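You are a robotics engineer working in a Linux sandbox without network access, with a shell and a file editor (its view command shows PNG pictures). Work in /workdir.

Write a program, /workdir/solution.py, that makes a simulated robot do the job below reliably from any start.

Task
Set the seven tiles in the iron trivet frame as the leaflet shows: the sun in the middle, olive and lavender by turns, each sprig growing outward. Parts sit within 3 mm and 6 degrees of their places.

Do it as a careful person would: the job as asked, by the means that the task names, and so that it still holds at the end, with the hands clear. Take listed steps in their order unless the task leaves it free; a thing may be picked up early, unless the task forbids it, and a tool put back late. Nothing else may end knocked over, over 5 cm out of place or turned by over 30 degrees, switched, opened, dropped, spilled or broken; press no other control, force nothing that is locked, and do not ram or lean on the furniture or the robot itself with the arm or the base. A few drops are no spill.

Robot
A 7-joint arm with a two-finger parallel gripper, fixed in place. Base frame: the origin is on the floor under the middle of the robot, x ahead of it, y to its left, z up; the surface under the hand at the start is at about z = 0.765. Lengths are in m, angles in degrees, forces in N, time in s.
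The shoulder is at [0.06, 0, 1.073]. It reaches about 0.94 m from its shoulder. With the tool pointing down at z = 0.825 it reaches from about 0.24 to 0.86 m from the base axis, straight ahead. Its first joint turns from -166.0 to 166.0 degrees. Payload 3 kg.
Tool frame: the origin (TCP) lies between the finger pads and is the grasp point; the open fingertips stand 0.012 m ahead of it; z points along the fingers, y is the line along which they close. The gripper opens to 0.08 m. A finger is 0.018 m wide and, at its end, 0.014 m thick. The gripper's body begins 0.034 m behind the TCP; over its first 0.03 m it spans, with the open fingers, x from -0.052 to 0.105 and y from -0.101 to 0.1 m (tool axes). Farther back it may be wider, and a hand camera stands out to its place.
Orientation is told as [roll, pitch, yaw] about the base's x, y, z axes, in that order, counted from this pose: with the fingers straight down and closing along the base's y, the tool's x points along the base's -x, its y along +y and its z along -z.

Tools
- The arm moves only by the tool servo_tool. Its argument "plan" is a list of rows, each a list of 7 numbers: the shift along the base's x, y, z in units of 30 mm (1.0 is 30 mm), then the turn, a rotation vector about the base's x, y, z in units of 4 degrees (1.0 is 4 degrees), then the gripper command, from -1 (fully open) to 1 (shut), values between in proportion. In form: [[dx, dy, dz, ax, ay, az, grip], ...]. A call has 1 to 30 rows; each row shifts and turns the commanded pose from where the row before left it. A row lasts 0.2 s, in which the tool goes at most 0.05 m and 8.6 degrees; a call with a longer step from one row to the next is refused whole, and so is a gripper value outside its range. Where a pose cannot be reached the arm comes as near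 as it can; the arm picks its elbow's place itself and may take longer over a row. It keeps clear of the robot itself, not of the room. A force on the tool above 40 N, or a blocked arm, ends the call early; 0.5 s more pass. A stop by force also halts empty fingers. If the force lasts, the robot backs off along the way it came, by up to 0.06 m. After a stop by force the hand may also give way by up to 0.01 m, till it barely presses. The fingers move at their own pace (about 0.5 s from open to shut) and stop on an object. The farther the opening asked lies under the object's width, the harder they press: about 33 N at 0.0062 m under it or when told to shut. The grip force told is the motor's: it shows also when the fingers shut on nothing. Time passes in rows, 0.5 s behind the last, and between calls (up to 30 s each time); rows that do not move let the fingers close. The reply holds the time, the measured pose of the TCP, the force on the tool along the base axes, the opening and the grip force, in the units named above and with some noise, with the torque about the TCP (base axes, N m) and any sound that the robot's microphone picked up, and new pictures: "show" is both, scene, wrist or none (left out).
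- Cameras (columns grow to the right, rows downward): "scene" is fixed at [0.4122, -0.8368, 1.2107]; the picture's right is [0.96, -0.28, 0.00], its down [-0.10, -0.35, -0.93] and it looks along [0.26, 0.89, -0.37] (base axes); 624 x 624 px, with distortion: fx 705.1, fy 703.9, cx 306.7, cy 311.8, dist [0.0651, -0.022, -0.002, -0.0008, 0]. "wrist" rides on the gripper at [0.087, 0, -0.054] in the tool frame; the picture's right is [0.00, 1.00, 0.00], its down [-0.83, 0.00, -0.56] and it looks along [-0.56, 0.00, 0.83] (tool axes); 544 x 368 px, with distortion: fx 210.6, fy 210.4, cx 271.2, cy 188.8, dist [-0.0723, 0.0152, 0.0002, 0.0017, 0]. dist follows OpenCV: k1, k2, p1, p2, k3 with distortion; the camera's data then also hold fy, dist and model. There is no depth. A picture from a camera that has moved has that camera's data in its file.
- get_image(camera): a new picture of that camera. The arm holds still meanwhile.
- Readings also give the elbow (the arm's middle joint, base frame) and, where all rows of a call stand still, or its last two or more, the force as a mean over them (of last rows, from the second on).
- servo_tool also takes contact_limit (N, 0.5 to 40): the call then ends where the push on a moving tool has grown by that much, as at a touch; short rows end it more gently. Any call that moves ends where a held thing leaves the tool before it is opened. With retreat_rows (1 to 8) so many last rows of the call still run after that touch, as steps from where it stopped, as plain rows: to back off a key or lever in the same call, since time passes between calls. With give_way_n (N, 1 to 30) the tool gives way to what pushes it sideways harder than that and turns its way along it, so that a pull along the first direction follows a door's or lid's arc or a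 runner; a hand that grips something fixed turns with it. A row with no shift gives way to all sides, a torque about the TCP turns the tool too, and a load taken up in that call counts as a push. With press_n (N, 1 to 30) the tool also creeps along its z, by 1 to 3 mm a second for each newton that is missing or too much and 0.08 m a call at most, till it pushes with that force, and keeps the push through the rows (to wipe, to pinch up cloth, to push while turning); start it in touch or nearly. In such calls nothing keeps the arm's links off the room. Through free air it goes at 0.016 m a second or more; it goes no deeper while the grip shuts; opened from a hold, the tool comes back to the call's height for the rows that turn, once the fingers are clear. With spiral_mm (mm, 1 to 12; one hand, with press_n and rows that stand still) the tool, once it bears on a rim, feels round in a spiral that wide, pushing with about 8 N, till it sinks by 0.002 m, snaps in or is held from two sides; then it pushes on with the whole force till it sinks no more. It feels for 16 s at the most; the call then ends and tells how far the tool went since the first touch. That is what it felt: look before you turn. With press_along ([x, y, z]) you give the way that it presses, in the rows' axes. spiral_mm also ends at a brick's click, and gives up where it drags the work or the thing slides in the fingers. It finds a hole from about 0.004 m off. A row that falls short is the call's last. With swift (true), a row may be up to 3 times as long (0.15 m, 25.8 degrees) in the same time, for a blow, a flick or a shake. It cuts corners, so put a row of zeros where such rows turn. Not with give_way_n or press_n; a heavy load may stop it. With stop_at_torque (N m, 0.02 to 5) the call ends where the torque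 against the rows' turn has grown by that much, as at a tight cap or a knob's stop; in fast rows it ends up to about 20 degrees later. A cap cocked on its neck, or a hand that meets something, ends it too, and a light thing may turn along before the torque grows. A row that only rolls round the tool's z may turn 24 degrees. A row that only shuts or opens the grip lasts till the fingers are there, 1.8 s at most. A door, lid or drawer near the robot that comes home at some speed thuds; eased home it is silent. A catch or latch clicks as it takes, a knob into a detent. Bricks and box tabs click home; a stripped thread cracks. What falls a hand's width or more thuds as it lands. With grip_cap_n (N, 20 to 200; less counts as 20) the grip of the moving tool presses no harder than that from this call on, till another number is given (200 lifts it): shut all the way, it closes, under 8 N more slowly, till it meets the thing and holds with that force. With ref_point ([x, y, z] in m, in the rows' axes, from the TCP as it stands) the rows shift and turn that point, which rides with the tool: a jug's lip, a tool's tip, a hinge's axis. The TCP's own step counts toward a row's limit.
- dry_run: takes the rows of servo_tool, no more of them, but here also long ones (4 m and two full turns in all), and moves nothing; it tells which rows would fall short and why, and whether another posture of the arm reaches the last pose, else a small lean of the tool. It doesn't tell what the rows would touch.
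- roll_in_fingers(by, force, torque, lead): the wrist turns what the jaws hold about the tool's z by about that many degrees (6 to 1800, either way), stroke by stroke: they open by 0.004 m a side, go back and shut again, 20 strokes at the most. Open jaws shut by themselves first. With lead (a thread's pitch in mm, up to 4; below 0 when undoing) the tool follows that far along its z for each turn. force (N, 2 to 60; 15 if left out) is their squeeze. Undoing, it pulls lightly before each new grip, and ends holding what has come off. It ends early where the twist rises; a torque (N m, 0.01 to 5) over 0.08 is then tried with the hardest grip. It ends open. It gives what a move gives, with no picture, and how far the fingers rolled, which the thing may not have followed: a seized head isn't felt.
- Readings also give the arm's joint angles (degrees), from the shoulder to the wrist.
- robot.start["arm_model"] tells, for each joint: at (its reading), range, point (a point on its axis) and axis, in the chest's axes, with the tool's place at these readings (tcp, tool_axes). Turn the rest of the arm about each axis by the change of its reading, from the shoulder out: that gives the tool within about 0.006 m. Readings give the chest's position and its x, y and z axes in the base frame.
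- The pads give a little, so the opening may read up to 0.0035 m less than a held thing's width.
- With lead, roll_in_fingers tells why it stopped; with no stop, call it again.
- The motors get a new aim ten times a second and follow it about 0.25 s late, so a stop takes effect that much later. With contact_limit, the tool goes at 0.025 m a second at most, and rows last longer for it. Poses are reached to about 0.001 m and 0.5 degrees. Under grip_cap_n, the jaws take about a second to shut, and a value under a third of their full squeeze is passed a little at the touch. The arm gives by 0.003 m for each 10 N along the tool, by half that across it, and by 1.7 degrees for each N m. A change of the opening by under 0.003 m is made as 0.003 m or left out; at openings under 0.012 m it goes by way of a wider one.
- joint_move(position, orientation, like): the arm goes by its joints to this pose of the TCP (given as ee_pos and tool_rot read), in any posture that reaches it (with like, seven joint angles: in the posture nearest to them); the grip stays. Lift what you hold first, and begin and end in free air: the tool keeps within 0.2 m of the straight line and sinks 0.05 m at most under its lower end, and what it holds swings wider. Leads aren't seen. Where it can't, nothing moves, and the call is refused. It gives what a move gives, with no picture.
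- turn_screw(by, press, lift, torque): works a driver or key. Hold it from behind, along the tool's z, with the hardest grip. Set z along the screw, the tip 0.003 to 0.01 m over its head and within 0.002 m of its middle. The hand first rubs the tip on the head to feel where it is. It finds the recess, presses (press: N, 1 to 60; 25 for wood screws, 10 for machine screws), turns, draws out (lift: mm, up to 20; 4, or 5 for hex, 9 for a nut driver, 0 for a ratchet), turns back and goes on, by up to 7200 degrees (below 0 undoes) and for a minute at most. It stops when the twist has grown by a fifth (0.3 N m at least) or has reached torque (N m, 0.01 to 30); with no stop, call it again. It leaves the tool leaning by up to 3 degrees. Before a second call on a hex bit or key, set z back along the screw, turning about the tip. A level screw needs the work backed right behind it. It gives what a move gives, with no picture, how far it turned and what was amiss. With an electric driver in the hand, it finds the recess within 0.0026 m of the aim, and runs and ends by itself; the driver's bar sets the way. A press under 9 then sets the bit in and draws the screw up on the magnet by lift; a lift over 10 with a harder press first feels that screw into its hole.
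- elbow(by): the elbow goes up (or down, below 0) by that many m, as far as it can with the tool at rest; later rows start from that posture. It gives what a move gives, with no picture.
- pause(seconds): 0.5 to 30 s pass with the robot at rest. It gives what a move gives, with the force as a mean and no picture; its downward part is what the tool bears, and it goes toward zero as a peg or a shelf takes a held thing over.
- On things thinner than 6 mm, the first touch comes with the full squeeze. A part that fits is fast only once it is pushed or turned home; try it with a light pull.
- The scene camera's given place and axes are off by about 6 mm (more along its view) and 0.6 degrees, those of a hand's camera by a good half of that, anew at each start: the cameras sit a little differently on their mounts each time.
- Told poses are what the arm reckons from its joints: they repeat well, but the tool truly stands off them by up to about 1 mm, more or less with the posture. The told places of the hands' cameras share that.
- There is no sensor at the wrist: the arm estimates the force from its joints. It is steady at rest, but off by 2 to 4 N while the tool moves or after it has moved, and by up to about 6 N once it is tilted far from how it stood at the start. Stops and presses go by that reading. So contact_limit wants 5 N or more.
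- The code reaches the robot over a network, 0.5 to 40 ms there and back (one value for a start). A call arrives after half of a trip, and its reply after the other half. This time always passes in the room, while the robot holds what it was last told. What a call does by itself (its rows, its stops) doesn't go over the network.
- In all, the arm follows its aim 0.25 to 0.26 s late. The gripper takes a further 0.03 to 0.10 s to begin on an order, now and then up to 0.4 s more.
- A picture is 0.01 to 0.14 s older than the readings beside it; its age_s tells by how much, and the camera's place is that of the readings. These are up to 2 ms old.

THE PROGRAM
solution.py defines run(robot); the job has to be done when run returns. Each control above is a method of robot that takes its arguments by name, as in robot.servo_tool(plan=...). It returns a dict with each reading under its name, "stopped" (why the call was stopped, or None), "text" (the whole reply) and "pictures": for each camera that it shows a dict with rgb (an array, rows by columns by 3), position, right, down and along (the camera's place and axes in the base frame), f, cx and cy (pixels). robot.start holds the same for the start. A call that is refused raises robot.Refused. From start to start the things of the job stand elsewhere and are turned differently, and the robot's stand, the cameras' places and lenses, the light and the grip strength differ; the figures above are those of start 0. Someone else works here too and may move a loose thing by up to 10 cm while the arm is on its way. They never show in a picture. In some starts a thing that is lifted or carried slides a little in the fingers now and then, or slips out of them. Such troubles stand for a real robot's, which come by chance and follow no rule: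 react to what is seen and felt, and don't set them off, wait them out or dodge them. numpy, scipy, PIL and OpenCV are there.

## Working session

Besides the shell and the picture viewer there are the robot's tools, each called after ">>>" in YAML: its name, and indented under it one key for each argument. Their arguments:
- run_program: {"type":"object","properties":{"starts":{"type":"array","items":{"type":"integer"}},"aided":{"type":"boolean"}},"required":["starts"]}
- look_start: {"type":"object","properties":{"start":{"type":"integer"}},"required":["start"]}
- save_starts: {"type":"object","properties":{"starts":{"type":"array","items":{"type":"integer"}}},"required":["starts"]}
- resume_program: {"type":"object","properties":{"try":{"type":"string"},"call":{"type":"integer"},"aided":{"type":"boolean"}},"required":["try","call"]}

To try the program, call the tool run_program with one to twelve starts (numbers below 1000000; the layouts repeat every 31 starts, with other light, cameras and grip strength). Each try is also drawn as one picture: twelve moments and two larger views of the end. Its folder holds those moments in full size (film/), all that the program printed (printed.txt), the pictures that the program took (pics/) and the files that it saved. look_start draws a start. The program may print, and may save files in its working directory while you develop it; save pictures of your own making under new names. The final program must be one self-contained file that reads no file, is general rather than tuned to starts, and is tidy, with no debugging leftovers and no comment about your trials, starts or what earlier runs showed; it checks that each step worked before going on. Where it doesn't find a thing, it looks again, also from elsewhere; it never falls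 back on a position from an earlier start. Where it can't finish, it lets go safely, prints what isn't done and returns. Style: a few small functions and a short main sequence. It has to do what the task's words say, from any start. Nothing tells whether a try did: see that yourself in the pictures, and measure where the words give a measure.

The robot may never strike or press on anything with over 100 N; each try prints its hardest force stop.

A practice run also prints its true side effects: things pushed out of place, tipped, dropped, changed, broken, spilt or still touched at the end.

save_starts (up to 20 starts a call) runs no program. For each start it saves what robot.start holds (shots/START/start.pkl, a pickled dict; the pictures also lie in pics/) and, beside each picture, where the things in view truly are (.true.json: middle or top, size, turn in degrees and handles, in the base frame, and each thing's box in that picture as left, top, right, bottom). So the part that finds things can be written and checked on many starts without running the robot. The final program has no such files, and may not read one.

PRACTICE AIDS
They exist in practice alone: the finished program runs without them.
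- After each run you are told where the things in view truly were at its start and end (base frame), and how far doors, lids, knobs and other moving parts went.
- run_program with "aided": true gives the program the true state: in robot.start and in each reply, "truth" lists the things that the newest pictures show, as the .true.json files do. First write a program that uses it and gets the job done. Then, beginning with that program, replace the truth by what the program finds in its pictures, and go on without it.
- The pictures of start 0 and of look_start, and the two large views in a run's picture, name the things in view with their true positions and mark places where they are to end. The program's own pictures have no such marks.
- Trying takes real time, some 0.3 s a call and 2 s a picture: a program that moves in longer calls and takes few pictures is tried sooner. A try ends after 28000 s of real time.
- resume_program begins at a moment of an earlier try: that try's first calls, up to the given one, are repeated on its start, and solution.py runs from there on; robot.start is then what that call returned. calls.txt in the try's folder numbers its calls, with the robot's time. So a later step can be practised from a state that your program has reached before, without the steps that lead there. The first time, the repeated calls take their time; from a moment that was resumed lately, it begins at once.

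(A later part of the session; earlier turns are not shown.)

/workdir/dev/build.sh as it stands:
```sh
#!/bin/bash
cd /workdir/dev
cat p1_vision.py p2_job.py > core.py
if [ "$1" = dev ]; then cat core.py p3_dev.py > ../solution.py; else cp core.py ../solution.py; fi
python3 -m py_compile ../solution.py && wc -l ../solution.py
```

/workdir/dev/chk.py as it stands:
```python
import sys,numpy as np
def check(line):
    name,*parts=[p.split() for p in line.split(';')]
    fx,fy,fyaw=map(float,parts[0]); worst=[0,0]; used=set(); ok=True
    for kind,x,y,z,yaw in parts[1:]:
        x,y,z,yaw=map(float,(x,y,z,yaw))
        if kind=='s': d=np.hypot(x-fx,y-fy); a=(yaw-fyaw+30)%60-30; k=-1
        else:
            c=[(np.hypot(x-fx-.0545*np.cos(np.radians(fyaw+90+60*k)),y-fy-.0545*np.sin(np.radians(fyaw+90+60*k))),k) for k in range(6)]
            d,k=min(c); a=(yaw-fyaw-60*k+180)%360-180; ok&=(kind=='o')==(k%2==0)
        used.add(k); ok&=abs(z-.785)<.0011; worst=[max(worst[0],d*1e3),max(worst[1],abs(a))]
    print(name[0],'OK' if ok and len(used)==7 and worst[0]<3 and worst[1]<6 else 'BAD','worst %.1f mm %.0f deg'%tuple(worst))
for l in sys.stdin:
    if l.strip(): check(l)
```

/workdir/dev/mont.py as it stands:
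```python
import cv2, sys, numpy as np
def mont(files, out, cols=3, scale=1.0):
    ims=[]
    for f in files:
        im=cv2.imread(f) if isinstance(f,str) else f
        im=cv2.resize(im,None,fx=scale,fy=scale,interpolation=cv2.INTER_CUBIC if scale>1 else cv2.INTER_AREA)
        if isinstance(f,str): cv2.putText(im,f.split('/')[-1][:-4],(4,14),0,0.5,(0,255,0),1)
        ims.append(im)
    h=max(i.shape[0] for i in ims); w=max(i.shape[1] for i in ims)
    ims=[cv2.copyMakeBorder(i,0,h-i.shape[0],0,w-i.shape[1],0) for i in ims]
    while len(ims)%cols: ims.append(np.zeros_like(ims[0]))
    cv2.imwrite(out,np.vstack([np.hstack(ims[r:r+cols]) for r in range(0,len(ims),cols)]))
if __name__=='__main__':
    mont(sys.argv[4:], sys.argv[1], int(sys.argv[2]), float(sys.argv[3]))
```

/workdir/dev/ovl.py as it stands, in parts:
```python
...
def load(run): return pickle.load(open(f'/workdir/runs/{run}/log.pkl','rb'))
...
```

View /workdir/runs/014_start44/film.png

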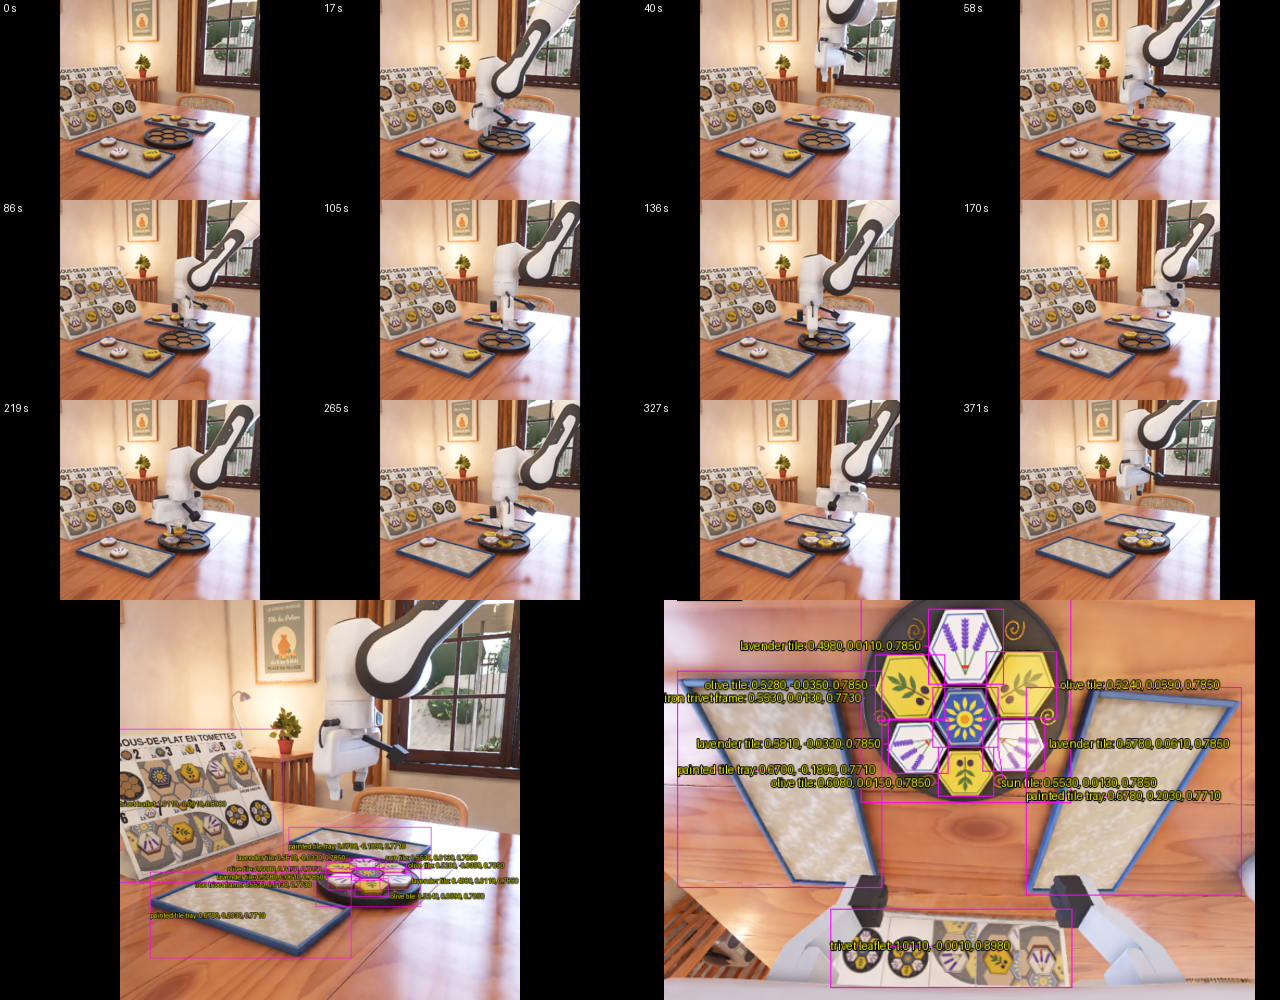

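```bash
cd /workdir/dev && ./build.sh dev
```

```text
890 ../solution.py
```

>>> run_program:
  starts: [44,50]
  aided: true

```text
start 44: the program ran to its end; ended at 386 s after 228 calls; force stops 0; side effects: none; picture: runs/015_start44/film.png
truly, at the start (base frame, m): iron trivet frame middle [0.62, 0.008, 0.773], turned -91.0 degrees; sun tile middle [0.636, -0.16, 0.781], turned -81.0 degrees; olive tile middle [0.583, 0.185, 0.781], turned -41.0 degrees; lavender tile middle [0.564, -0.212, 0.781], turned -161.0 degrees; olive tile middle [0.704, -0.218, 0.781], turned 24.0 degrees; lavender tile middle [0.679, 0.228, 0.781], turned -131.0 degrees; olive tile middle [0.776, -0.166, 0.781], turned -66.0 degrees; lavender tile middle [0.773, 0.179, 0.781], turned 164.0 degrees; painted tile tray middle [0.67, -0.189, 0.771], turned -91.0 degrees
truly, at the end (base frame, m): iron trivet frame middle [0.531, 0.01, 0.773], turned -92.0 degrees; sun tile middle [0.531, 0.01, 0.785], turned -92.0 degrees; olive tile middle [0.585, 0.008, 0.785], turned -92.0 degrees; lavender tile middle [0.56, 0.056, 0.785], turned -32.0 degrees; olive tile middle [0.506, 0.058, 0.785], turned 28.0 degrees; lavender tile middle [0.476, 0.011, 0.785], turned 88.0 degrees; olive tile middle [0.503, -0.037, 0.785], turned 148.0 degrees; lavender tile middle [0.556, -0.038, 0.785], turned -152.0 degrees; painted tile tray middle [0.678, 0.203, 0.771], turned -91.0 degrees; painted tile tray middle [0.67, -0.189, 0.771], turned -91.0 degrees; trivet leaflet middle [1.011, -0.001, 0.898], turned -95.0 degrees
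ITS 3 True 0.99 [-0.1  0.3 -0.5 -0.3  0.2 -0.1] truth oli d=[-0.2 -0.9  1. ] dyaw -0.3 tilt 0
SITS 4 True 0.96 [ 0.3  0.9 -0.1 -0.3 -1.7  0.6] truth lav d=[ 0.6 -0.6  1.4] dyaw 0.4 tilt 0
SITS 5 True 0.99 [ 0.5  0.9 -0.7  0.7  0.2  0.2] truth oli d=[-0.2 -0.9  0.8] dyaw -0.0 tilt 0
SITS 6 True 0.97 [-0.3 -0.6  0.1  0.3  0.5  0.2] truth lav d=[ 0.1 -1.1  1.6] dyaw -0.0 tilt 0
   385.8 move [573.4  10.6 948.5] wt 0 err [-0.5  0.1  0.2]  False gap 0.0801 [1.1, -0.8, 0.5]  
all seven tiles are set

start 50: the program ran to its end; ended at 400 s after 226 calls; force stops 0; side effects: none; picture: runs/015_start50/film.png
truly, at the start (base frame, m): iron trivet frame middle [0.62, -0.042, 0.773], turned -91.0 degrees; sun tile middle [0.636, -0.211, 0.781], turned -81.0 degrees; olive tile middle [0.583, 0.135, 0.781], turned -41.0 degrees; lavender tile middle [0.564, -0.262, 0.781], turned -161.0 degrees; olive tile middle [0.704, -0.268, 0.781], turned 24.0 degrees; lavender tile middle [0.679, 0.178, 0.781], turned -131.0 degrees; olive tile middle [0.775, -0.217, 0.781], turned -66.0 degrees; lavender tile middle [0.773, 0.129, 0.781], turned 164.0 degrees; flower bunch middle [0.769, 0.475, 1.019], turned 180.0 degrees; painted tile tray middle [0.678, 0.153, 0.771], turned -91.0 degrees; flower jug middle [0.751, 0.496, 0.866], turned 130.0 degrees
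truly, at the end (base frame, m): iron trivet frame middle [0.62, -0.042, 0.773], turned -91.0 degrees; sun tile middle [0.62, -0.042, 0.785], turned -91.0 degrees; olive tile middle [0.592, -0.089, 0.785], turned 148.0 degrees; lavender tile middle [0.648, 0.004, 0.785], turned -31.0 degrees; olive tile middle [0.594, 0.005, 0.785], turned 28.0 degrees; lavender tile middle [0.566, -0.041, 0.785], turned 88.0 degrees; olive tile middle [0.675, -0.043, 0.785], turned -91.0 degrees; lavender tile middle [0.646, -0.09, 0.785], turned -151.0 degrees; painted tile tray middle [0.67, -0.239, 0.771], turned -91.0 degrees; painted tile tray middle [0.678, 0.153, 0.771], turned -91.0 degrees; trivet leaflet middle [0.987, -0.011, 0.898], turned -86.0 degrees
truly, parts that move: giftbox right inner wall turns from 90 (shut) to 0 (open) degrees: 0 at the start, 0 to 0 on the way, 0 at the end
lt 0
SITS 3 True 0.99 [-0.4 -0.2 -0.5 -0.3  0.2 -0.7] truth oli d=[-0.5  0.3 -0.2] dyaw 0.2 tilt 0
SITS 4 True 0.96 [-0.4  0.  -0.  -0.1 -2.1 -0.8] truth lav d=[-0.5 -0.2  0.3] dyaw 0.2 tilt 0
SITS 5 True 0.99 [ 0.1  0.4 -0.7  0.5  0.2 -0.4] truth oli d=[-0.3 -0.1 -0.4] dyaw 0.6 tilt 0
SITS 6 True 0.97 [ 0.3 -0.9 -0.1  0.   0.6  0.5] truth lav d=[-0.8 -0.6  0.2] dyaw 0.4 tilt 0
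   399.6 move [662.1 -45.3 946.6] wt 0 err [ 0.  -0.7  0.4]  False gap 0.08 [1.2, 2.0, 0.5]  
all seven tiles are set
```

```bash
cd /workdir && cp dev/good_014.py solution.py; head -n 40 runs/014_start44/calls.txt | awk '{printf "%s:%s ", $1,$2}'; echo; head -n 16 runs/015_start44/printed.txt | cut -c1-200; ls runs/014_start50/pics | grep png | tail -n 24 | tr '\n' ' '; cd dev; python3 mont.py ../pics/s50.png 4 0.72 $(ls ../runs/014_start50/pics/*wrist.png | tail -n 22 | head -n 20)
```

```text
1:0.7 2:4.5 3:5.3 4:7.3 5:8.1 6:9.9 7:10.6 8:12.2 9:13.3 10:14.8 11:17.2 12:18.3 13:19.4 14:21.9 15:22.6 16:25.2 17:25.9 18:28.2 19:28.9 20:31.8 21:32.5 22:33.9 23:34.6 24:39.5 25:40.2 26:42.0 27:42.8 28:44.4 29:45.5 30:47.0 31:50.2 32:51.3 33:52.6 34:55.2 35:55.9 36:58.4 37:59.1 38:61.4 39:62.2 40:65.1 
     0.7 look #0
     4.5 move [ 510.    0. 1070.] wt 0 err [-0.5  0.4  0.2]  False gap 0.0801 [-0.7, -2.5, 0.8]  
     5.2 look #1
     7.4 move [ 605.    13.6 1017. ] wt 0 err [-0.7 -0.6 -0.2]  False gap 0.0801 [1.5, -1.2, 1.3]  
     8.1 look #2
     9.9 move [649.   14.6 897. ] wt 0 err [-0.2  0.3 -0.6]  False gap 0.0801 [0.8, -1.1, 1.1]  
    10.6 look #3
    12.2 move [624.8  12.1 809. ] wt -2 err [0.3 0.5 0.1]  False gap 0.0801 [0.2, 0.6, 1.1]  
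    13.4 jaws 0.0 0.0 22.1
    14.9 move [624.8  12.1 796. ] wt -2 err [ 0.3 -0.3 -0.4] feel False gap 0.0 [1.9, -0.5, 1.0]  
    17.1 move [624.8  12.1 783. ] wt -2 err [ 0.3 -0.4 12.3] feel True gap 0.0 [1.0, -1.1, 2.2] stopped in row 8: the force on the tool changed by as much as was asked; the commanded pose now lies on 
    18.2 move [624.8  12.1 833.3] wt -2 err [-0.4 -0.2 -0.4]  False gap 0.0 [1.5, -1.0, -0.3]  
    19.3 jaws 0.08 0.0795 0.1
    21.8 move [648.6 -27.2 843.3] wt -56 err [ 0.4 -0.4 -0.1]  False gap 0.0795 [0.9, 0.1, 1.7]  
    22.5 look #4
    25.0 move [649.8  12.7 903.3] wt 0 err [-0.2 -0.1 -0.1]  False gap 0.0795 [0.6, -0.4, -0.8]  
217_wrist.png 221_wrist.png 227_wrist.png 230_wrist.png 238_wrist.png 240_wrist.png 242_wrist.png 247_wrist.png 255_wrist.png 258_wrist.png 266_wrist.png 268_wrist.png 277_wrist.png 281_wrist.png 285_wrist.png 290_wrist.png 299_wrist.png 301_wrist.png 305_wrist.png 310_wrist.png 313_wrist.png 325_wrist.png 327_wrist.png 329_wrist.png 
```

View /workdir/pics/s50.png

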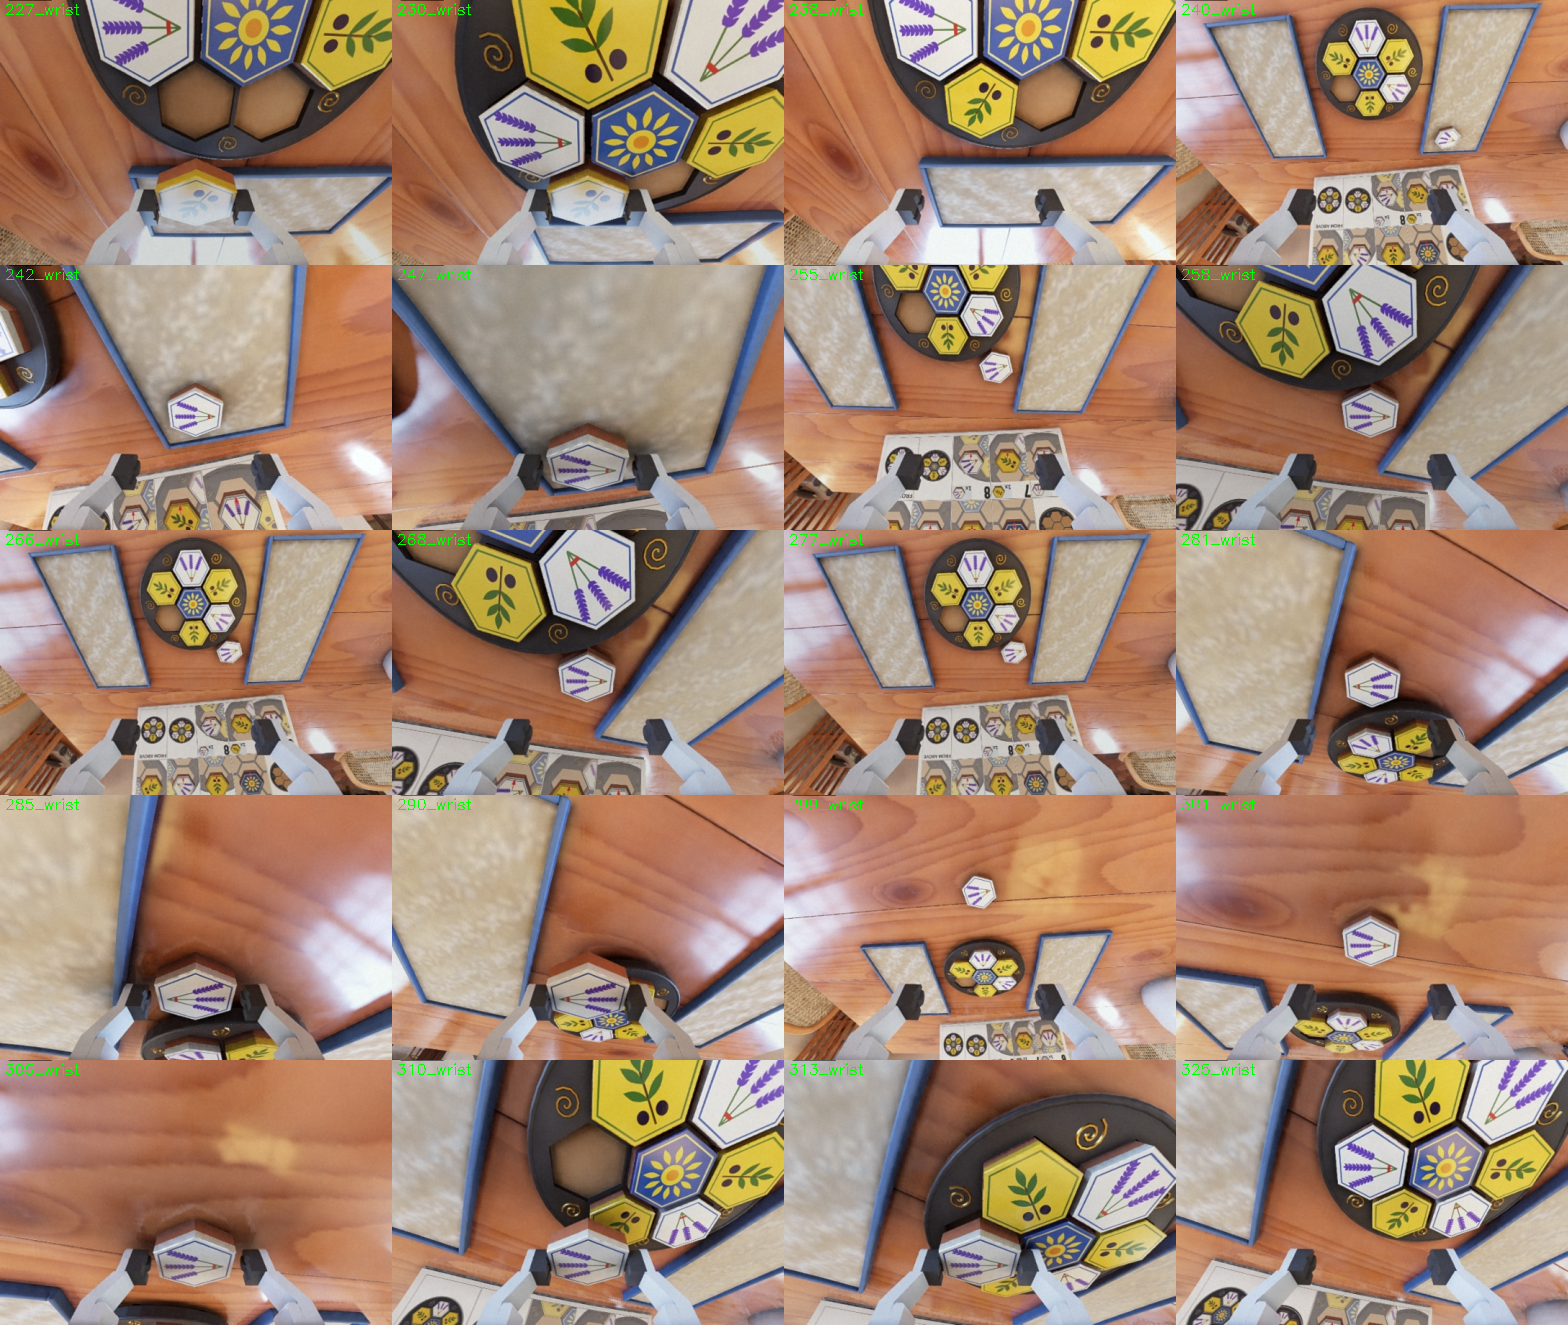

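```bash
cd /workdir && cmp solution.py dev/core.py && python3 - <<'E'
import pickle,glob,numpy as np
S=[pickle.load(open(p,'rb')) for p in glob.glob('shots/*/start.pkl')]
print(len(S),[k for k in S[0]])
for k in S[0]:
    if 'chest' in k: print(k,{str(np.round(s[k],3).tolist()) for s in S})
print({tuple(np.round(s['arm_model']['joints'][1]['point'],3)) if 'joints' in s['arm_model'] else 0 for s in S})
E
```

```text
31 ['stopped', 'text', 'time', 'ee_pos', 'tool_rot', 'ft_force', 'moment', 'finger_gap', 'gripper_force', 'joint angles', 'elbow', 'chest position', 'chest axes', 'pictures', 'arm_model']
chest position {'[0.0, 0.0, 1.073]', '[-0.0, -0.0, 1.073]', '[-0.0, 0.0, 1.073]', '[0.0, -0.0, 1.073]'}
chest axes {'[[1.0, 0.0, 0.0], [0.0, 1.0, 0.0], [0.0, 0.0, 1.0]]', '[[1.0, 0.0, 0.0], [-0.0, 1.0, 0.0], [0.0, 0.0, 1.0]]', '[[1.0, -0.0, 0.0], [0.0, 1.0, 0.0], [0.0, 0.0, 1.0]]'}
{0}
```

>>> run_program:
  starts: [1241,1242,1243,1244,1245,1246,1247,1248,1249,1250,1251,1254]

```text
start 1241: the program ran to its end; ended at 367 s after 204 calls; force stops 0; side effects: none; picture: runs/016_start1241/film.png
truly, at the start (base frame, m): iron trivet frame middle [0.503, 0.444, 0.773], turned -46.0 degrees; sun tile middle [0.633, 0.336, 0.781], turned -36.0 degrees; olive tile middle [0.335, 0.546, 0.781], turned 88.0 degrees; lavender tile middle [0.62, 0.249, 0.781], turned -116.0 degrees; olive tile middle [0.723, 0.344, 0.781], turned 69.0 degrees; lavender tile middle [0.389, 0.641, 0.781], turned -86.0 degrees; olive tile middle [0.737, 0.431, 0.781], turned -21.0 degrees; lavender tile middle [0.49, 0.673, 0.781], turned -151.0 degrees; painted tile tray middle [0.678, 0.34, 0.771], turned -46.0 degrees
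truly, at the end (base frame, m): iron trivet frame middle [0.503, 0.444, 0.773], turned -46.0 degrees; sun tile middle [0.503, 0.444, 0.785], turned -46.0 degrees; olive tile middle [0.543, 0.482, 0.785], turned -46.0 degrees; lavender tile middle [0.49, 0.497, 0.785], turned 14.0 degrees; olive tile middle [0.451, 0.46, 0.785], turned 74.0 degrees; lavender tile middle [0.464, 0.407, 0.785], turned 134.0 degrees; olive tile middle [0.516, 0.392, 0.785], turned -167.0 degrees; lavender tile middle [0.556, 0.429, 0.785], turned -106.0 degrees; painted tile tray middle [0.407, 0.623, 0.771], turned -46.0 degrees; painted tile tray middle [0.678, 0.34, 0.771], turned -46.0 degrees; trivet leaflet middle [0.807, 0.684, 0.898], turned -36.0 degrees
set tile 1 of 7 (sun)
set tile 2 of 7 (olive)
set tile 3 of 7 (lavender)
set tile 4 of 7 (olive)
set tile 5 of 7 (lavender)
set tile 6 of 7 (olive)
set tile 7 of 7 (lavender)
all seven tiles are set

start 1242: the program ran to its end; ended at 457 s after 252 calls; force stops 0; side effects: none; picture: runs/016_start1242/film.png
truly, at the start (base frame, m): iron trivet frame middle [0.62, -0.042, 0.773], turned -91.0 degrees; sun tile middle [0.636, -0.211, 0.781], turned -81.0 degrees; olive tile middle [0.583, 0.135, 0.781], turned -41.0 degrees; lavender tile middle [0.564, -0.262, 0.781], turned -161.0 degrees; olive tile middle [0.704, -0.268, 0.781], turned 24.0 degrees; lavender tile middle [0.679, 0.178, 0.781], turned -131.0 degrees; olive tile middle [0.775, -0.217, 0.781], turned -66.0 degrees; lavender tile middle [0.764, 0.14, 0.781], turned 76.0 degrees; painted tile tray middle [0.67, -0.239, 0.771], turned -91.0 degrees
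truly, at the end (base frame, m): iron trivet frame middle [0.62, -0.042, 0.773], turned -91.0 degrees; sun tile middle [0.62, -0.042, 0.785], turned -91.0 degrees; olive tile middle [0.592, -0.089, 0.785], turned 149.0 degrees; lavender tile middle [0.648, 0.004, 0.785], turned -32.0 degrees; olive tile middle [0.594, 0.005, 0.785], turned 29.0 degrees; lavender tile middle [0.646, -0.09, 0.785], turned -151.0 degrees; olive tile middle [0.674, -0.043, 0.785], turned -91.0 degrees; lavender tile middle [0.566, -0.041, 0.785], turned 88.0 degrees; painted tile tray middle [0.67, -0.239, 0.771], turned -91.0 degrees; painted tile tray middle [0.678, 0.153, 0.771], turned -91.0 degrees; trivet leaflet middle [1.001, -0.063, 0.898], turned -96.0 degrees
set tile 1 of 7 (sun)
set tile 2 of 7 (olive)
set tile 3 of 7 (lavender)
set tile 4 of 7 (olive)
setback: the tile slipped from the fingers
setback: a finger touched something beside the tile
set tile 5 of 7 (lavender)
set tile 6 of 7 (olive)
set tile 7 of 7 (lavender)
all seven tiles are set

start 1243: the program ran to its end; ended at 393 s after 219 calls; force stops 0; side effects: none; picture: runs/016_start1243/film.png
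truly, at the start (base frame, m): iron trivet frame middle [0.62, 0.108, 0.773], turned -91.0 degrees; sun tile middle [0.636, -0.06, 0.781], turned -81.0 degrees; olive tile middle [0.615, 0.313, 0.781], turned 63.0 degrees; lavender tile middle [0.564, -0.112, 0.781], turned -161.0 degrees; olive tile middle [0.704, -0.118, 0.781], turned 24.0 degrees; lavender tile middle [0.714, 0.348, 0.781], turned 172.0 degrees; olive tile middle [0.785, -0.078, 0.781], turned -103.0 degrees; lavender tile middle [0.798, 0.294, 0.781], turned 163.0 degrees; painted tile tray middle [0.704, 0.319, 0.771], turned -92.0 degrees
truly, at the end (base frame, m): iron trivet frame middle [0.62, 0.108, 0.773], turned -91.0 degrees; sun tile middle [0.62, 0.108, 0.785], turned -92.0 degrees; olive tile middle [0.592, 0.062, 0.785], turned 148.0 degrees; lavender tile middle [0.646, 0.06, 0.785], turned -151.0 degrees; olive tile middle [0.594, 0.156, 0.785], turned 29.0 degrees; lavender tile middle [0.649, 0.155, 0.785], turned -32.0 degrees; olive tile middle [0.675, 0.107, 0.785], turned -92.0 degrees; lavender tile middle [0.566, 0.109, 0.785], turned 88.0 degrees; painted tile tray middle [0.67, -0.089, 0.771], turned -91.0 degrees; painted tile tray middle [0.704, 0.319, 0.771], turned -92.0 degrees; trivet leaflet middle [1.017, 0.073, 0.898], turned -94.0 degrees
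set tile 1 of 7 (sun)
set tile 2 of 7 (olive)
set tile 3 of 7 (lavender)
set tile 4 of 7 (olive)
set tile 5 of 7 (lavender)
set tile 6 of 7 (olive)
set tile 7 of 7 (lavender)
all seven tiles are set

start 1244: the program ran to its end; ended at 424 s after 233 calls; force stops 0; side effects: none; picture: runs/016_start1244/film.png
truly, at the start (base frame, m): iron trivet frame middle [0.503, 0.444, 0.773], turned -46.0 degrees; sun tile middle [0.633, 0.336, 0.781], turned -36.0 degrees; olive tile middle [0.352, 0.543, 0.781], turned 4.0 degrees; lavender tile middle [0.62, 0.249, 0.781], turned -116.0 degrees; olive tile middle [0.723, 0.344, 0.781], turned 69.0 degrees; lavender tile middle [0.389, 0.641, 0.781], turned -86.0 degrees; olive tile middle [0.737, 0.431, 0.781], turned -21.0 degrees; lavender tile middle [0.49, 0.673, 0.781], turned -151.0 degrees
truly, at the end (base frame, m): iron trivet frame middle [0.503, 0.444, 0.773], turned -46.0 degrees; sun tile middle [0.503, 0.444, 0.785], turned -47.0 degrees; olive tile middle [0.543, 0.482, 0.785], turned -46.0 degrees; lavender tile middle [0.49, 0.497, 0.785], turned 14.0 degrees; olive tile middle [0.451, 0.46, 0.785], turned 74.0 degrees; lavender tile middle [0.465, 0.407, 0.785], turned 134.0 degrees; olive tile middle [0.517, 0.391, 0.785], turned -166.0 degrees; lavender tile middle [0.556, 0.429, 0.785], turned -104.0 degrees; painted tile tray middle [0.678, 0.34, 0.771], turned -46.0 degrees; painted tile tray middle [0.407, 0.623, 0.771], turned -46.0 degrees; trivet leaflet middle [0.748, 0.671, 0.898], turned -46.0 degrees
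set tile 1 of 7 (sun)
set tile 2 of 7 (olive)
setback: the lavender tile is not where it was seen
set tile 3 of 7 (lavender)
setback: the tile slipped from the fingers
setback: the tile slipped from the fingers
set tile 4 of 7 (olive)
set tile 5 of 7 (lavender)
set tile 6 of 7 (olive)
set tile 7 of 7 (lavender)
all seven tiles are set

start 1245: the program ran to its end; ended at 472 s after 242 calls; force stops 0; side effects: none; picture: runs/016_start1245/film.png
truly, at the start (base frame, m): iron trivet frame middle [0.615, 0.005, 0.773], turned -93.0 degrees; sun tile middle [0.636, -0.16, 0.781], turned -81.0 degrees; olive tile middle [0.583, 0.185, 0.781], turned -41.0 degrees; lavender tile middle [0.564, -0.212, 0.781], turned -161.0 degrees; olive tile middle [0.704, -0.218, 0.781], turned 24.0 degrees; lavender tile middle [0.679, 0.228, 0.781], turned -131.0 degrees; olive tile middle [0.776, -0.166, 0.781], turned -66.0 degrees; lavender tile middle [0.773, 0.179, 0.781], turned 164.0 degrees; painted tile tray middle [0.67, -0.189, 0.771], turned -91.0 degrees; painted tile tray middle [0.678, 0.203, 0.771], turned -91.0 degrees
truly, at the end (base frame, m): iron trivet frame middle [0.615, 0.005, 0.773], turned -93.0 degrees; sun tile middle [0.616, 0.005, 0.785], turned -92.0 degrees; olive tile middle [0.669, 0.003, 0.785], turned -92.0 degrees; lavender tile middle [0.645, 0.051, 0.785], turned -33.0 degrees; olive tile middle [0.59, 0.053, 0.785], turned 27.0 degrees; lavender tile middle [0.561, 0.008, 0.785], turned 87.0 degrees; olive tile middle [0.587, -0.04, 0.785], turned 147.0 degrees; lavender tile middle [0.641, -0.044, 0.785], turned -153.0 degrees; painted tile tray middle [0.67, -0.189, 0.771], turned -91.0 degrees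; painted tile tray middle [0.678, 0.203, 0.771], turned -91.0 degrees; trivet leaflet middle [0.989, 0.014, 0.898], turned -100.0 degrees
set tile 1 of 7 (sun)
setback: the tile slipped from the fingers
set tile 2 of 7 (olive)
set tile 3 of 7 (lavender)
set tile 4 of 7 (olive)
set tile 5 of 7 (lavender)
setback: the tile slipped from the fingers
set tile 6 of 7 (olive)
set tile 7 of 7 (lavender)
all seven tiles are set

start 1246: the program ran to its end; ended at 399 s after 216 calls; force stops 0; side effects: none; picture: runs/016_start1246/film.png
truly, at the start (base frame, m): iron trivet frame middle [0.62, 0.058, 0.773], turned -91.0 degrees; sun tile middle [0.62, -0.104, 0.781], turned -80.0 degrees; olive tile middle [0.583, 0.235, 0.781], turned -41.0 degrees; lavender tile middle [0.55, -0.156, 0.781], turned -160.0 degrees; olive tile middle [0.69, -0.16, 0.781], turned 25.0 degrees; lavender tile middle [0.679, 0.278, 0.781], turned -131.0 degrees; olive tile middle [0.76, -0.107, 0.781], turned -65.0 degrees; lavender tile middle [0.773, 0.229, 0.781], turned 164.0 degrees; painted tile tray middle [0.655, -0.132, 0.771], turned -90.0 degrees
truly, at the end (base frame, m): iron trivet frame middle [0.62, 0.058, 0.773], turned -91.0 degrees; sun tile middle [0.62, 0.058, 0.785], turned -92.0 degrees; olive tile middle [0.675, 0.056, 0.785], turned -91.0 degrees; lavender tile middle [0.649, 0.105, 0.785], turned -31.0 degrees; olive tile middle [0.593, 0.106, 0.785], turned 29.0 degrees; lavender tile middle [0.566, 0.059, 0.785], turned 89.0 degrees; olive tile middle [0.591, 0.011, 0.785], turned 148.0 degrees; lavender tile middle [0.646, 0.01, 0.785], turned -151.0 degrees; painted tile tray middle [0.678, 0.253, 0.771], turned -91.0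 degrees; painted tile tray middle [0.655, -0.132, 0.771], turned -90.0 degrees; trivet leaflet middle [0.997, 0.076, 0.898], turned -93.0 degrees
set tile 1 of 7 (sun)
setback: the tile slipped from the fingers
set tile 2 of 7 (olive)
set tile 3 of 7 (lavender)
set tile 4 of 7 (olive)
set tile 5 of 7 (lavender)
setback: the olive tile is not where it was seen
set tile 6 of 7 (olive)
set tile 7 of 7 (lavender)
all seven tiles are set

start 1247: the program ran to its end; ended at 477 s after 247 calls; force stops 0; side effects: none; picture: runs/016_start1247/film.png
truly, at the start (base frame, m): iron trivet frame middle [0.62, 0.058, 0.773], turned -91.0 degrees; sun tile middle [0.63, -0.108, 0.781], turned -81.0 degrees; olive tile middle [0.583, 0.235, 0.781], turned -41.0 degrees; lavender tile middle [0.56, -0.161, 0.781], turned -161.0 degrees; olive tile middle [0.699, -0.165, 0.781], turned 24.0 degrees; lavender tile middle [0.679, 0.278, 0.781], turned -131.0 degrees; olive tile middle [0.77, -0.113, 0.781], turned -66.0 degrees; lavender tile middle [0.773, 0.229, 0.781], turned 164.0 degrees
truly, at the end (base frame, m): iron trivet frame middle [0.647, 0.045, 0.773], turned -92.0 degrees; sun tile middle [0.647, 0.045, 0.785], turned -92.0 degrees; olive tile middle [0.702, 0.043, 0.785], turned -92.0 degrees; lavender tile middle [0.676, 0.091, 0.785], turned -32.0 degrees; olive tile middle [0.621, 0.093, 0.785], turned 28.0 degrees; lavender tile middle [0.593, 0.047, 0.785], turned 88.0 degrees; olive tile middle [0.618, -0.002, 0.785], turned 148.0 degrees; lavender tile middle [0.673, -0.003, 0.785], turned -155.0 degrees; painted tile tray middle [0.665, -0.137, 0.771], turned -91.0 degrees; painted tile tray middle [0.678, 0.253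, 0.771], turned -91.0 degrees; trivet leaflet middle [0.996, 0.102, 0.898], turned -78.0 degrees
setback: the frame did not stay in its place
set tile 1 of 7 (sun)
set tile 2 of 7 (olive)
set tile 3 of 7 (lavender)
set tile 4 of 7 (olive)
setback: the tile slipped from the fingers
set tile 5 of 7 (lavender)
set tile 6 of 7 (olive)
set tile 7 of 7 (lavender)
all seven tiles are set

start 1248: the program ran to its end; ended at 359 s after 196 calls; force stops 0; side effects: none; picture: runs/016_start1248/film.png
truly, at the start (base frame, m): iron trivet frame middle [0.433, 0.515, 0.773], turned -46.0 degrees; sun tile middle [0.563, 0.407, 0.781], turned -36.0 degrees; olive tile middle [0.26, 0.616, 0.781], turned -34.0 degrees; lavender tile middle [0.549, 0.32, 0.781], turned -116.0 degrees; olive tile middle [0.652, 0.415, 0.781], turned 69.0 degrees; lavender tile middle [0.319, 0.712, 0.781], turned -86.0 degrees; olive tile middle [0.666, 0.502, 0.781], turned -21.0 degrees; lavender tile middle [0.42, 0.744, 0.781], turned -151.0 degrees; painted tile tray middle [0.607, 0.411, 0.771], turned -46.0 degrees
truly, at the end (base frame, m): iron trivet frame middle [0.433, 0.515, 0.773], turned -46.0 degrees; sun tile middle [0.433, 0.514, 0.785], turned -47.0 degrees; olive tile middle [0.472, 0.553, 0.785], turned -47.0 degrees; lavender tile middle [0.419, 0.567, 0.785], turned 14.0 degrees; olive tile middle [0.381, 0.531, 0.785], turned 74.0 degrees; lavender tile middle [0.393, 0.478, 0.785], turned 133.0 degrees; olive tile middle [0.446, 0.462, 0.785], turned -167.0 degrees; lavender tile middle [0.485, 0.499, 0.785], turned -103.0 degrees; painted tile tray middle [0.336, 0.694, 0.771], turned -46.0 degrees; painted tile tray middle [0.607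, 0.411, 0.771], turned -46.0 degrees; trivet leaflet middle [0.723, 0.774, 0.898], turned -47.0 degrees
setback: the tile slipped from the fingers
set tile 1 of 7 (sun)
set tile 2 of 7 (olive)
set tile 3 of 7 (lavender)
set tile 4 of 7 (olive)
set tile 5 of 7 (lavender)
set tile 6 of 7 (olive)
set tile 7 of 7 (lavender)
all seven tiles are set

start 1249: the program ran to its end; ended at 375 s after 218 calls; force stops 0; side effects: none; picture: runs/016_start1249/film.png
truly, at the start (base frame, m): iron trivet frame middle [0.625, 0.055, 0.773], turned -92.0 degrees; sun tile middle [0.636, -0.11, 0.781], turned -81.0 degrees; olive tile middle [0.583, 0.235, 0.781], turned -41.0 degrees; lavender tile middle [0.564, -0.162, 0.781], turned -161.0 degrees; olive tile middle [0.704, -0.168, 0.781], turned 24.0 degrees; lavender tile middle [0.69, 0.291, 0.781], turned 100.0 degrees; olive tile middle [0.776, -0.116, 0.781], turned -66.0 degrees; lavender tile middle [0.793, 0.261, 0.781], turned -116.0 degrees; painted tile tray middle [0.67, -0.139, 0.771], turned -91.0 degrees
truly, at the end (base frame, m): iron trivet frame middle [0.625, 0.055, 0.773], turned -92.0 degrees; sun tile middle [0.626, 0.055, 0.785], turned -92.0 degrees; olive tile middle [0.679, 0.052, 0.785], turned -93.0 degrees; lavender tile middle [0.655, 0.101, 0.785], turned -32.0 degrees; olive tile middle [0.6, 0.102, 0.785], turned 27.0 degrees; lavender tile middle [0.571, 0.057, 0.785], turned 88.0 degrees; olive tile middle [0.596, 0.008, 0.785], turned 147.0 degrees; lavender tile middle [0.65, 0.007, 0.785], turned -153.0 degrees; painted tile tray middle [0.678, 0.253, 0.771], turned -91.0 degrees; painted tile tray middle [0.67, -0.139, 0.771], turned -91.0 degrees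; trivet leaflet middle [1.011, 0.013, 0.898], turned -91.0 degrees
set tile 1 of 7 (sun)
set tile 2 of 7 (olive)
set tile 3 of 7 (lavender)
set tile 4 of 7 (olive)
setback: the lavender tile is not where it was seen
set tile 5 of 7 (lavender)
set tile 6 of 7 (olive)
set tile 7 of 7 (lavender)
all seven tiles are set

start 1250: the program ran to its end; ended at 418 s after 234 calls; force stops 0; side effects: none; picture: runs/016_start1250/film.png
truly, at the start (base frame, m): iron trivet frame middle [0.468, 0.48, 0.773], turned -46.0 degrees; sun tile middle [0.598, 0.372, 0.781], turned -36.0 degrees; olive tile middle [0.314, 0.582, 0.781], turned -158.0 degrees; lavender tile middle [0.584, 0.285, 0.781], turned -116.0 degrees; olive tile middle [0.687, 0.38, 0.781], turned 69.0 degrees; lavender tile middle [0.351, 0.701, 0.781], turned 118.0 degrees; olive tile middle [0.701, 0.466, 0.781], turned -21.0 degrees; lavender tile middle [0.461, 0.729, 0.781], turned -146.0 degrees; painted tile tray middle [0.643, 0.376, 0.771], turned -46.0 degrees
truly, at the end (base frame, m): iron trivet frame middle [0.468, 0.48, 0.773], turned -46.0 degrees; sun tile middle [0.468, 0.48, 0.785], turned -46.0 degrees; olive tile middle [0.507, 0.517, 0.785], turned -46.0 degrees; lavender tile middle [0.455, 0.532, 0.785], turned 14.0 degrees; olive tile middle [0.416, 0.495, 0.785], turned 74.0 degrees; lavender tile middle [0.429, 0.442, 0.785], turned 134.0 degrees; olive tile middle [0.482, 0.426, 0.785], turned -166.0 degrees; lavender tile middle [0.52, 0.464, 0.785], turned -105.0 degrees; painted tile tray middle [0.381, 0.673, 0.771], turned -41.0 degrees; painted tile tray middle [0.643, 0.376, 0.771], turned -46.0 degrees; trivet leaflet middle [0.71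, 0.785, 0.898], turned -47.0 degrees
set tile 1 of 7 (sun)
set tile 2 of 7 (olive)
setback: the tile slipped from the fingers
set tile 3 of 7 (lavender)
set tile 4 of 7 (olive)
set tile 5 of 7 (lavender)
set tile 6 of 7 (olive)
set tile 7 of 7 (lavender)
all seven tiles are set

start 1251: the program ran to its end; ended at 427 s after 224 calls; force stops 0; side effects: none; picture: runs/016_start1251/film.png
truly, at the start (base frame, m): iron trivet frame middle [0.62, 0.008, 0.773], turned -91.0 degrees; sun tile middle [0.636, -0.16, 0.781], turned -81.0 degrees; olive tile middle [0.583, 0.185, 0.781], turned -41.0 degrees; lavender tile middle [0.564, -0.212, 0.781], turned -161.0 degrees; olive tile middle [0.704, -0.218, 0.781], turned 24.0 degrees; lavender tile middle [0.679, 0.228, 0.781], turned -131.0 degrees; olive tile middle [0.776, -0.166, 0.781], turned -66.0 degrees; lavender tile middle [0.773, 0.179, 0.781], turned 164.0 degrees; painted tile tray middle [0.678, 0.203, 0.771], turned -91.0 degrees; flower bunch middle [0.769, 0.526, 1.019], turned 180.0 degrees
truly, at the end (base frame, m): iron trivet frame middle [0.62, 0.008, 0.773], turned -91.0 degrees; sun tile middle [0.62, 0.008, 0.785], turned -91.0 degrees; olive tile middle [0.674, 0.007, 0.785], turned -92.0 degrees; lavender tile middle [0.648, 0.055, 0.785], turned -32.0 degrees; olive tile middle [0.594, 0.056, 0.785], turned 28.0 degrees; lavender tile middle [0.565, 0.009, 0.785], turned 89.0 degrees; olive tile middle [0.592, -0.039, 0.785], turned 148.0 degrees; lavender tile middle [0.647, -0.04, 0.785], turned -151.0 degrees; painted tile tray middle [0.678, 0.203, 0.771], turned -91.0 degrees; painted tile tray middle [0.67, -0.189, 0.771], turned -91.0 degrees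; trivet leaflet middle [0.995, -0.021, 0.898], turned -93.0 degrees
set tile 1 of 7 (sun)
set tile 2 of 7 (olive)
set tile 3 of 7 (lavender)
set tile 4 of 7 (olive)
setback: the tile slipped from the fingers
set tile 5 of 7 (lavender)
set tile 6 of 7 (olive)
set tile 7 of 7 (lavender)
all seven tiles are set

start 1254: the program ran to its end; ended at 616 s after 340 calls; force stops 0; side effects: none; picture: runs/016_start1254/film.png
truly, at the start (base frame, m): iron trivet frame middle [0.668, 0.059, 0.773], turned -90.0 degrees; sun tile middle [0.686, -0.111, 0.781], turned -81.0 degrees; olive tile middle [0.633, 0.235, 0.781], turned -41.0 degrees; lavender tile middle [0.614, -0.162, 0.781], turned -161.0 degrees; olive tile middle [0.754, -0.168, 0.781], turned 24.0 degrees; lavender tile middle [0.729, 0.278, 0.781], turned -131.0 degrees; olive tile middle [0.825, -0.117, 0.781], turned -66.0 degrees; lavender tile middle [0.823, 0.229, 0.781], turned 164.0 degrees; painted tile tray middle [0.72, -0.139, 0.771], turned -91.0 degrees
truly, at the end (base frame, m): iron trivet frame middle [0.668, 0.059, 0.773], turned -90.0 degrees; sun tile middle [0.669, 0.059, 0.785], turned -90.0 degrees; olive tile middle [0.723, 0.059, 0.785], turned -91.0 degrees; lavender tile middle [0.696, 0.106, 0.785], turned -30.0 degrees; olive tile middle [0.64, 0.106, 0.785], turned 30.0 degrees; lavender tile middle [0.614, 0.059, 0.785], turned 90.0 degrees; olive tile middle [0.641, 0.013, 0.785], turned 150.0 degrees; lavender tile middle [0.696, 0.012, 0.785], turned -152.0 degrees; painted tile tray middle [0.728, 0.253, 0.771], turned -91.0 degrees; painted tile tray middle [0.72, -0.139, 0.771], turned -91.0 degrees; trivet leaflet middle [1.039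, 0.053, 0.898], turned -103.0 degrees
set tile 1 of 7 (sun)
set tile 2 of 7 (olive)
set tile 3 of 7 (lavender)
setback: the tile slipped from the fingers
setback: the tile slipped from the fingers
set tile 4 of 7 (olive)
set tile 5 of 7 (lavender)
setback: the tile slipped from the fingers
setback: the tile does not go into its cell
setback: the tile slipped from the fingers
set tile 6 of 7 (olive)
set tile 7 of 7 (lavender)
all seven tiles are set
```

```bash
cd /workdir/dev && python3 chk.py <<'E'
1241; .503 .444 -46; s .503 .444 .785 -46; o .543 .482 .785 -46; l .49 .497 .785 14; o .451 .46 .785 74; l .464 .407 .785 134; o .516 .392 .785 -167; l .556 .429 .785 -106
1242; .62 -.042 -91; s .62 -.042 .785 -91; o .592 -.089 .785 149; l .648 .004 .785 -32; o .594 .005 .785 29; l .646 -.09 .785 -151; o .674 -.043 .785 -91; l .566 -.041 .785 88
1243; .62 .108 -91; s .62 .108 .785 -92; o .592 .062 .785 148; l .646 .06 .785 -151; o .594 .156 .785 29; l .649 .155 .785 -32; o .675 .107 .785 -92; l .566 .109 .785 88
1244; .503 .444 -46; s .503 .444 .785 -47; o .543 .482 .785 -46; l .49 .497 .785 14; o .451 .46 .785 74; l .465 .407 .785 134; o .517 .391 .785 -166; l .556 .429 .785 -104
1245; .615 .005 -93; s .616 .005 .785 -92; o .669 .003 .785 -92; l .645 .051 .785 -33; o .59 .053 .785 27; l .561 .008 .785 87; o .587 -.04 .785 147; l .641 -.044 .785 -153
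1246; .62 .058 -91; s .62 .058 .785 -92; o .675 .056 .785 -91; l .649 .105 .785 -31; o .593 .106 .785 29; l .566 .059 .785 89; o .591 .011 .785 148; l .646 .01 .785 -151
1247; .647 .045 -92; s .647 .045 .785 -92; o .702 .043 .785 -92; l .676 .091 .785 -32; o .621 .093 .785 28; l .593 .047 .785 88; o .618 -.002 .785 148; l .673 -.003 .785 -155
1248; .433 .515 -46; s .433 .514 .785 -47; o .472 .553 .785 -47; l .419 .567 .785 14; o .381 .531 .785 74; l .393 .478 .785 133; o .446 .462 .785 -167; l .485 .499 .785 -103
1249; .625 .055 -92; s .626 .055 .785 -92; o .679 .052 .785 -93; l .655 .101 .785 -32; o .6 .102 .785 27; l .571 .057 .785 88; o .596 .008 .785 147; l .65 .007 .785 -153
1250; .468 .48 -46; s .468 .48 .785 -46; o .507 .517 .785 -46; l .455 .532 .785 14; o .416 .495 .785 74; l .429 .442 .785 134; o .482 .426 .785 -166; l .52 .464 .785 -105
1251; .62 .008 -91; s .62 .008 .785 -91; o .674 .007 .785 -92; l .648 .055 .785 -32; o .594 .056 .785 28; l .565 .009 .785 89; o .592 -.039 .785 148; l .647 -.04 .785 -151
1254; .668 .059 -90; s .669 .059 .785 -90; o .723 .059 .785 -91; l .696 .106 .785 -30; o .64 .106 .785 30; l .614 .059 .785 90; o .641 .013 .785 150; l .696 .012 .785 -152
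E
ls ../runs/016_start1254/pics | grep png | tr '\n' ' '; python3 mont.py ../pics/s1254.png 5 0.58 $(ls ../runs/016_start1254/pics/*wrist.png | tail -n 33 | head -n 25)
```

```text
1241 OK worst 1.1 mm 1 deg
1242 OK worst 0.8 mm 1 deg
1243 OK worst 1.0 mm 1 deg
1244 OK worst 1.5 mm 2 deg
1245 OK worst 1.8 mm 1 deg
1246 OK worst 1.2 mm 1 deg
1247 OK worst 0.8 mm 3 deg
1248 OK worst 1.2 mm 3 deg
1249 OK worst 1.3 mm 1 deg
1250 OK worst 1.4 mm 1 deg
1251 OK worst 0.7 mm 1 deg
1254 OK worst 1.2 mm 2 deg
000_scene.png 000_wrist.png 001_wrist.png 003_wrist.png 006_wrist.png 016_wrist.png 019_wrist.png 021_wrist.png 024_wrist.png 027_wrist.png 030_wrist.png 034_wrist.png 041_wrist.png 044_wrist.png 055_wrist.png 059_wrist.png 073_wrist.png 076_wrist.png 079_wrist.png 083_wrist.png 089_wrist.png 093_wrist.png 106_wrist.png 108_wrist.png 111_wrist.png 115_wrist.png 121_wrist.png 125_wrist.png 138_wrist.png 140_wrist.png 143_wrist.png 147_wrist.png 157_wrist.png 160_wrist.png 164_wrist.png 174_wrist.png 177_wrist.png 181_wrist.png 186_wrist.png 190_wrist.png 197_wrist.png 200_wrist.png 203_wrist.png 207_wrist.png 213_wrist.png 217_wrist.png 229_wrist.png 232_wrist.png 234_wrist.png 239_wrist.png 248_wrist.png 251_wrist.png 253_wrist.png 257_wrist.png 259_wrist.png 262_wrist.png 266_wrist.png 271_wrist.png 274_wrist.png 280_wrist.png 283_wrist.png 288_wrist.png 291_wrist.png 302_wrist.png 310_wrist.png 312_wrist.png 315_wrist.png 319_wrist.png 327_wrist.png 330_wrist.png 334_wrist.png 340_wrist.png 343_wrist.png 356_wrist.png 358_wrist.png 360_wrist.png 364_wrist.png 369_wrist.png 373_wrist.png 379_wrist.png 381_wrist.png 383_wrist.png 
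```

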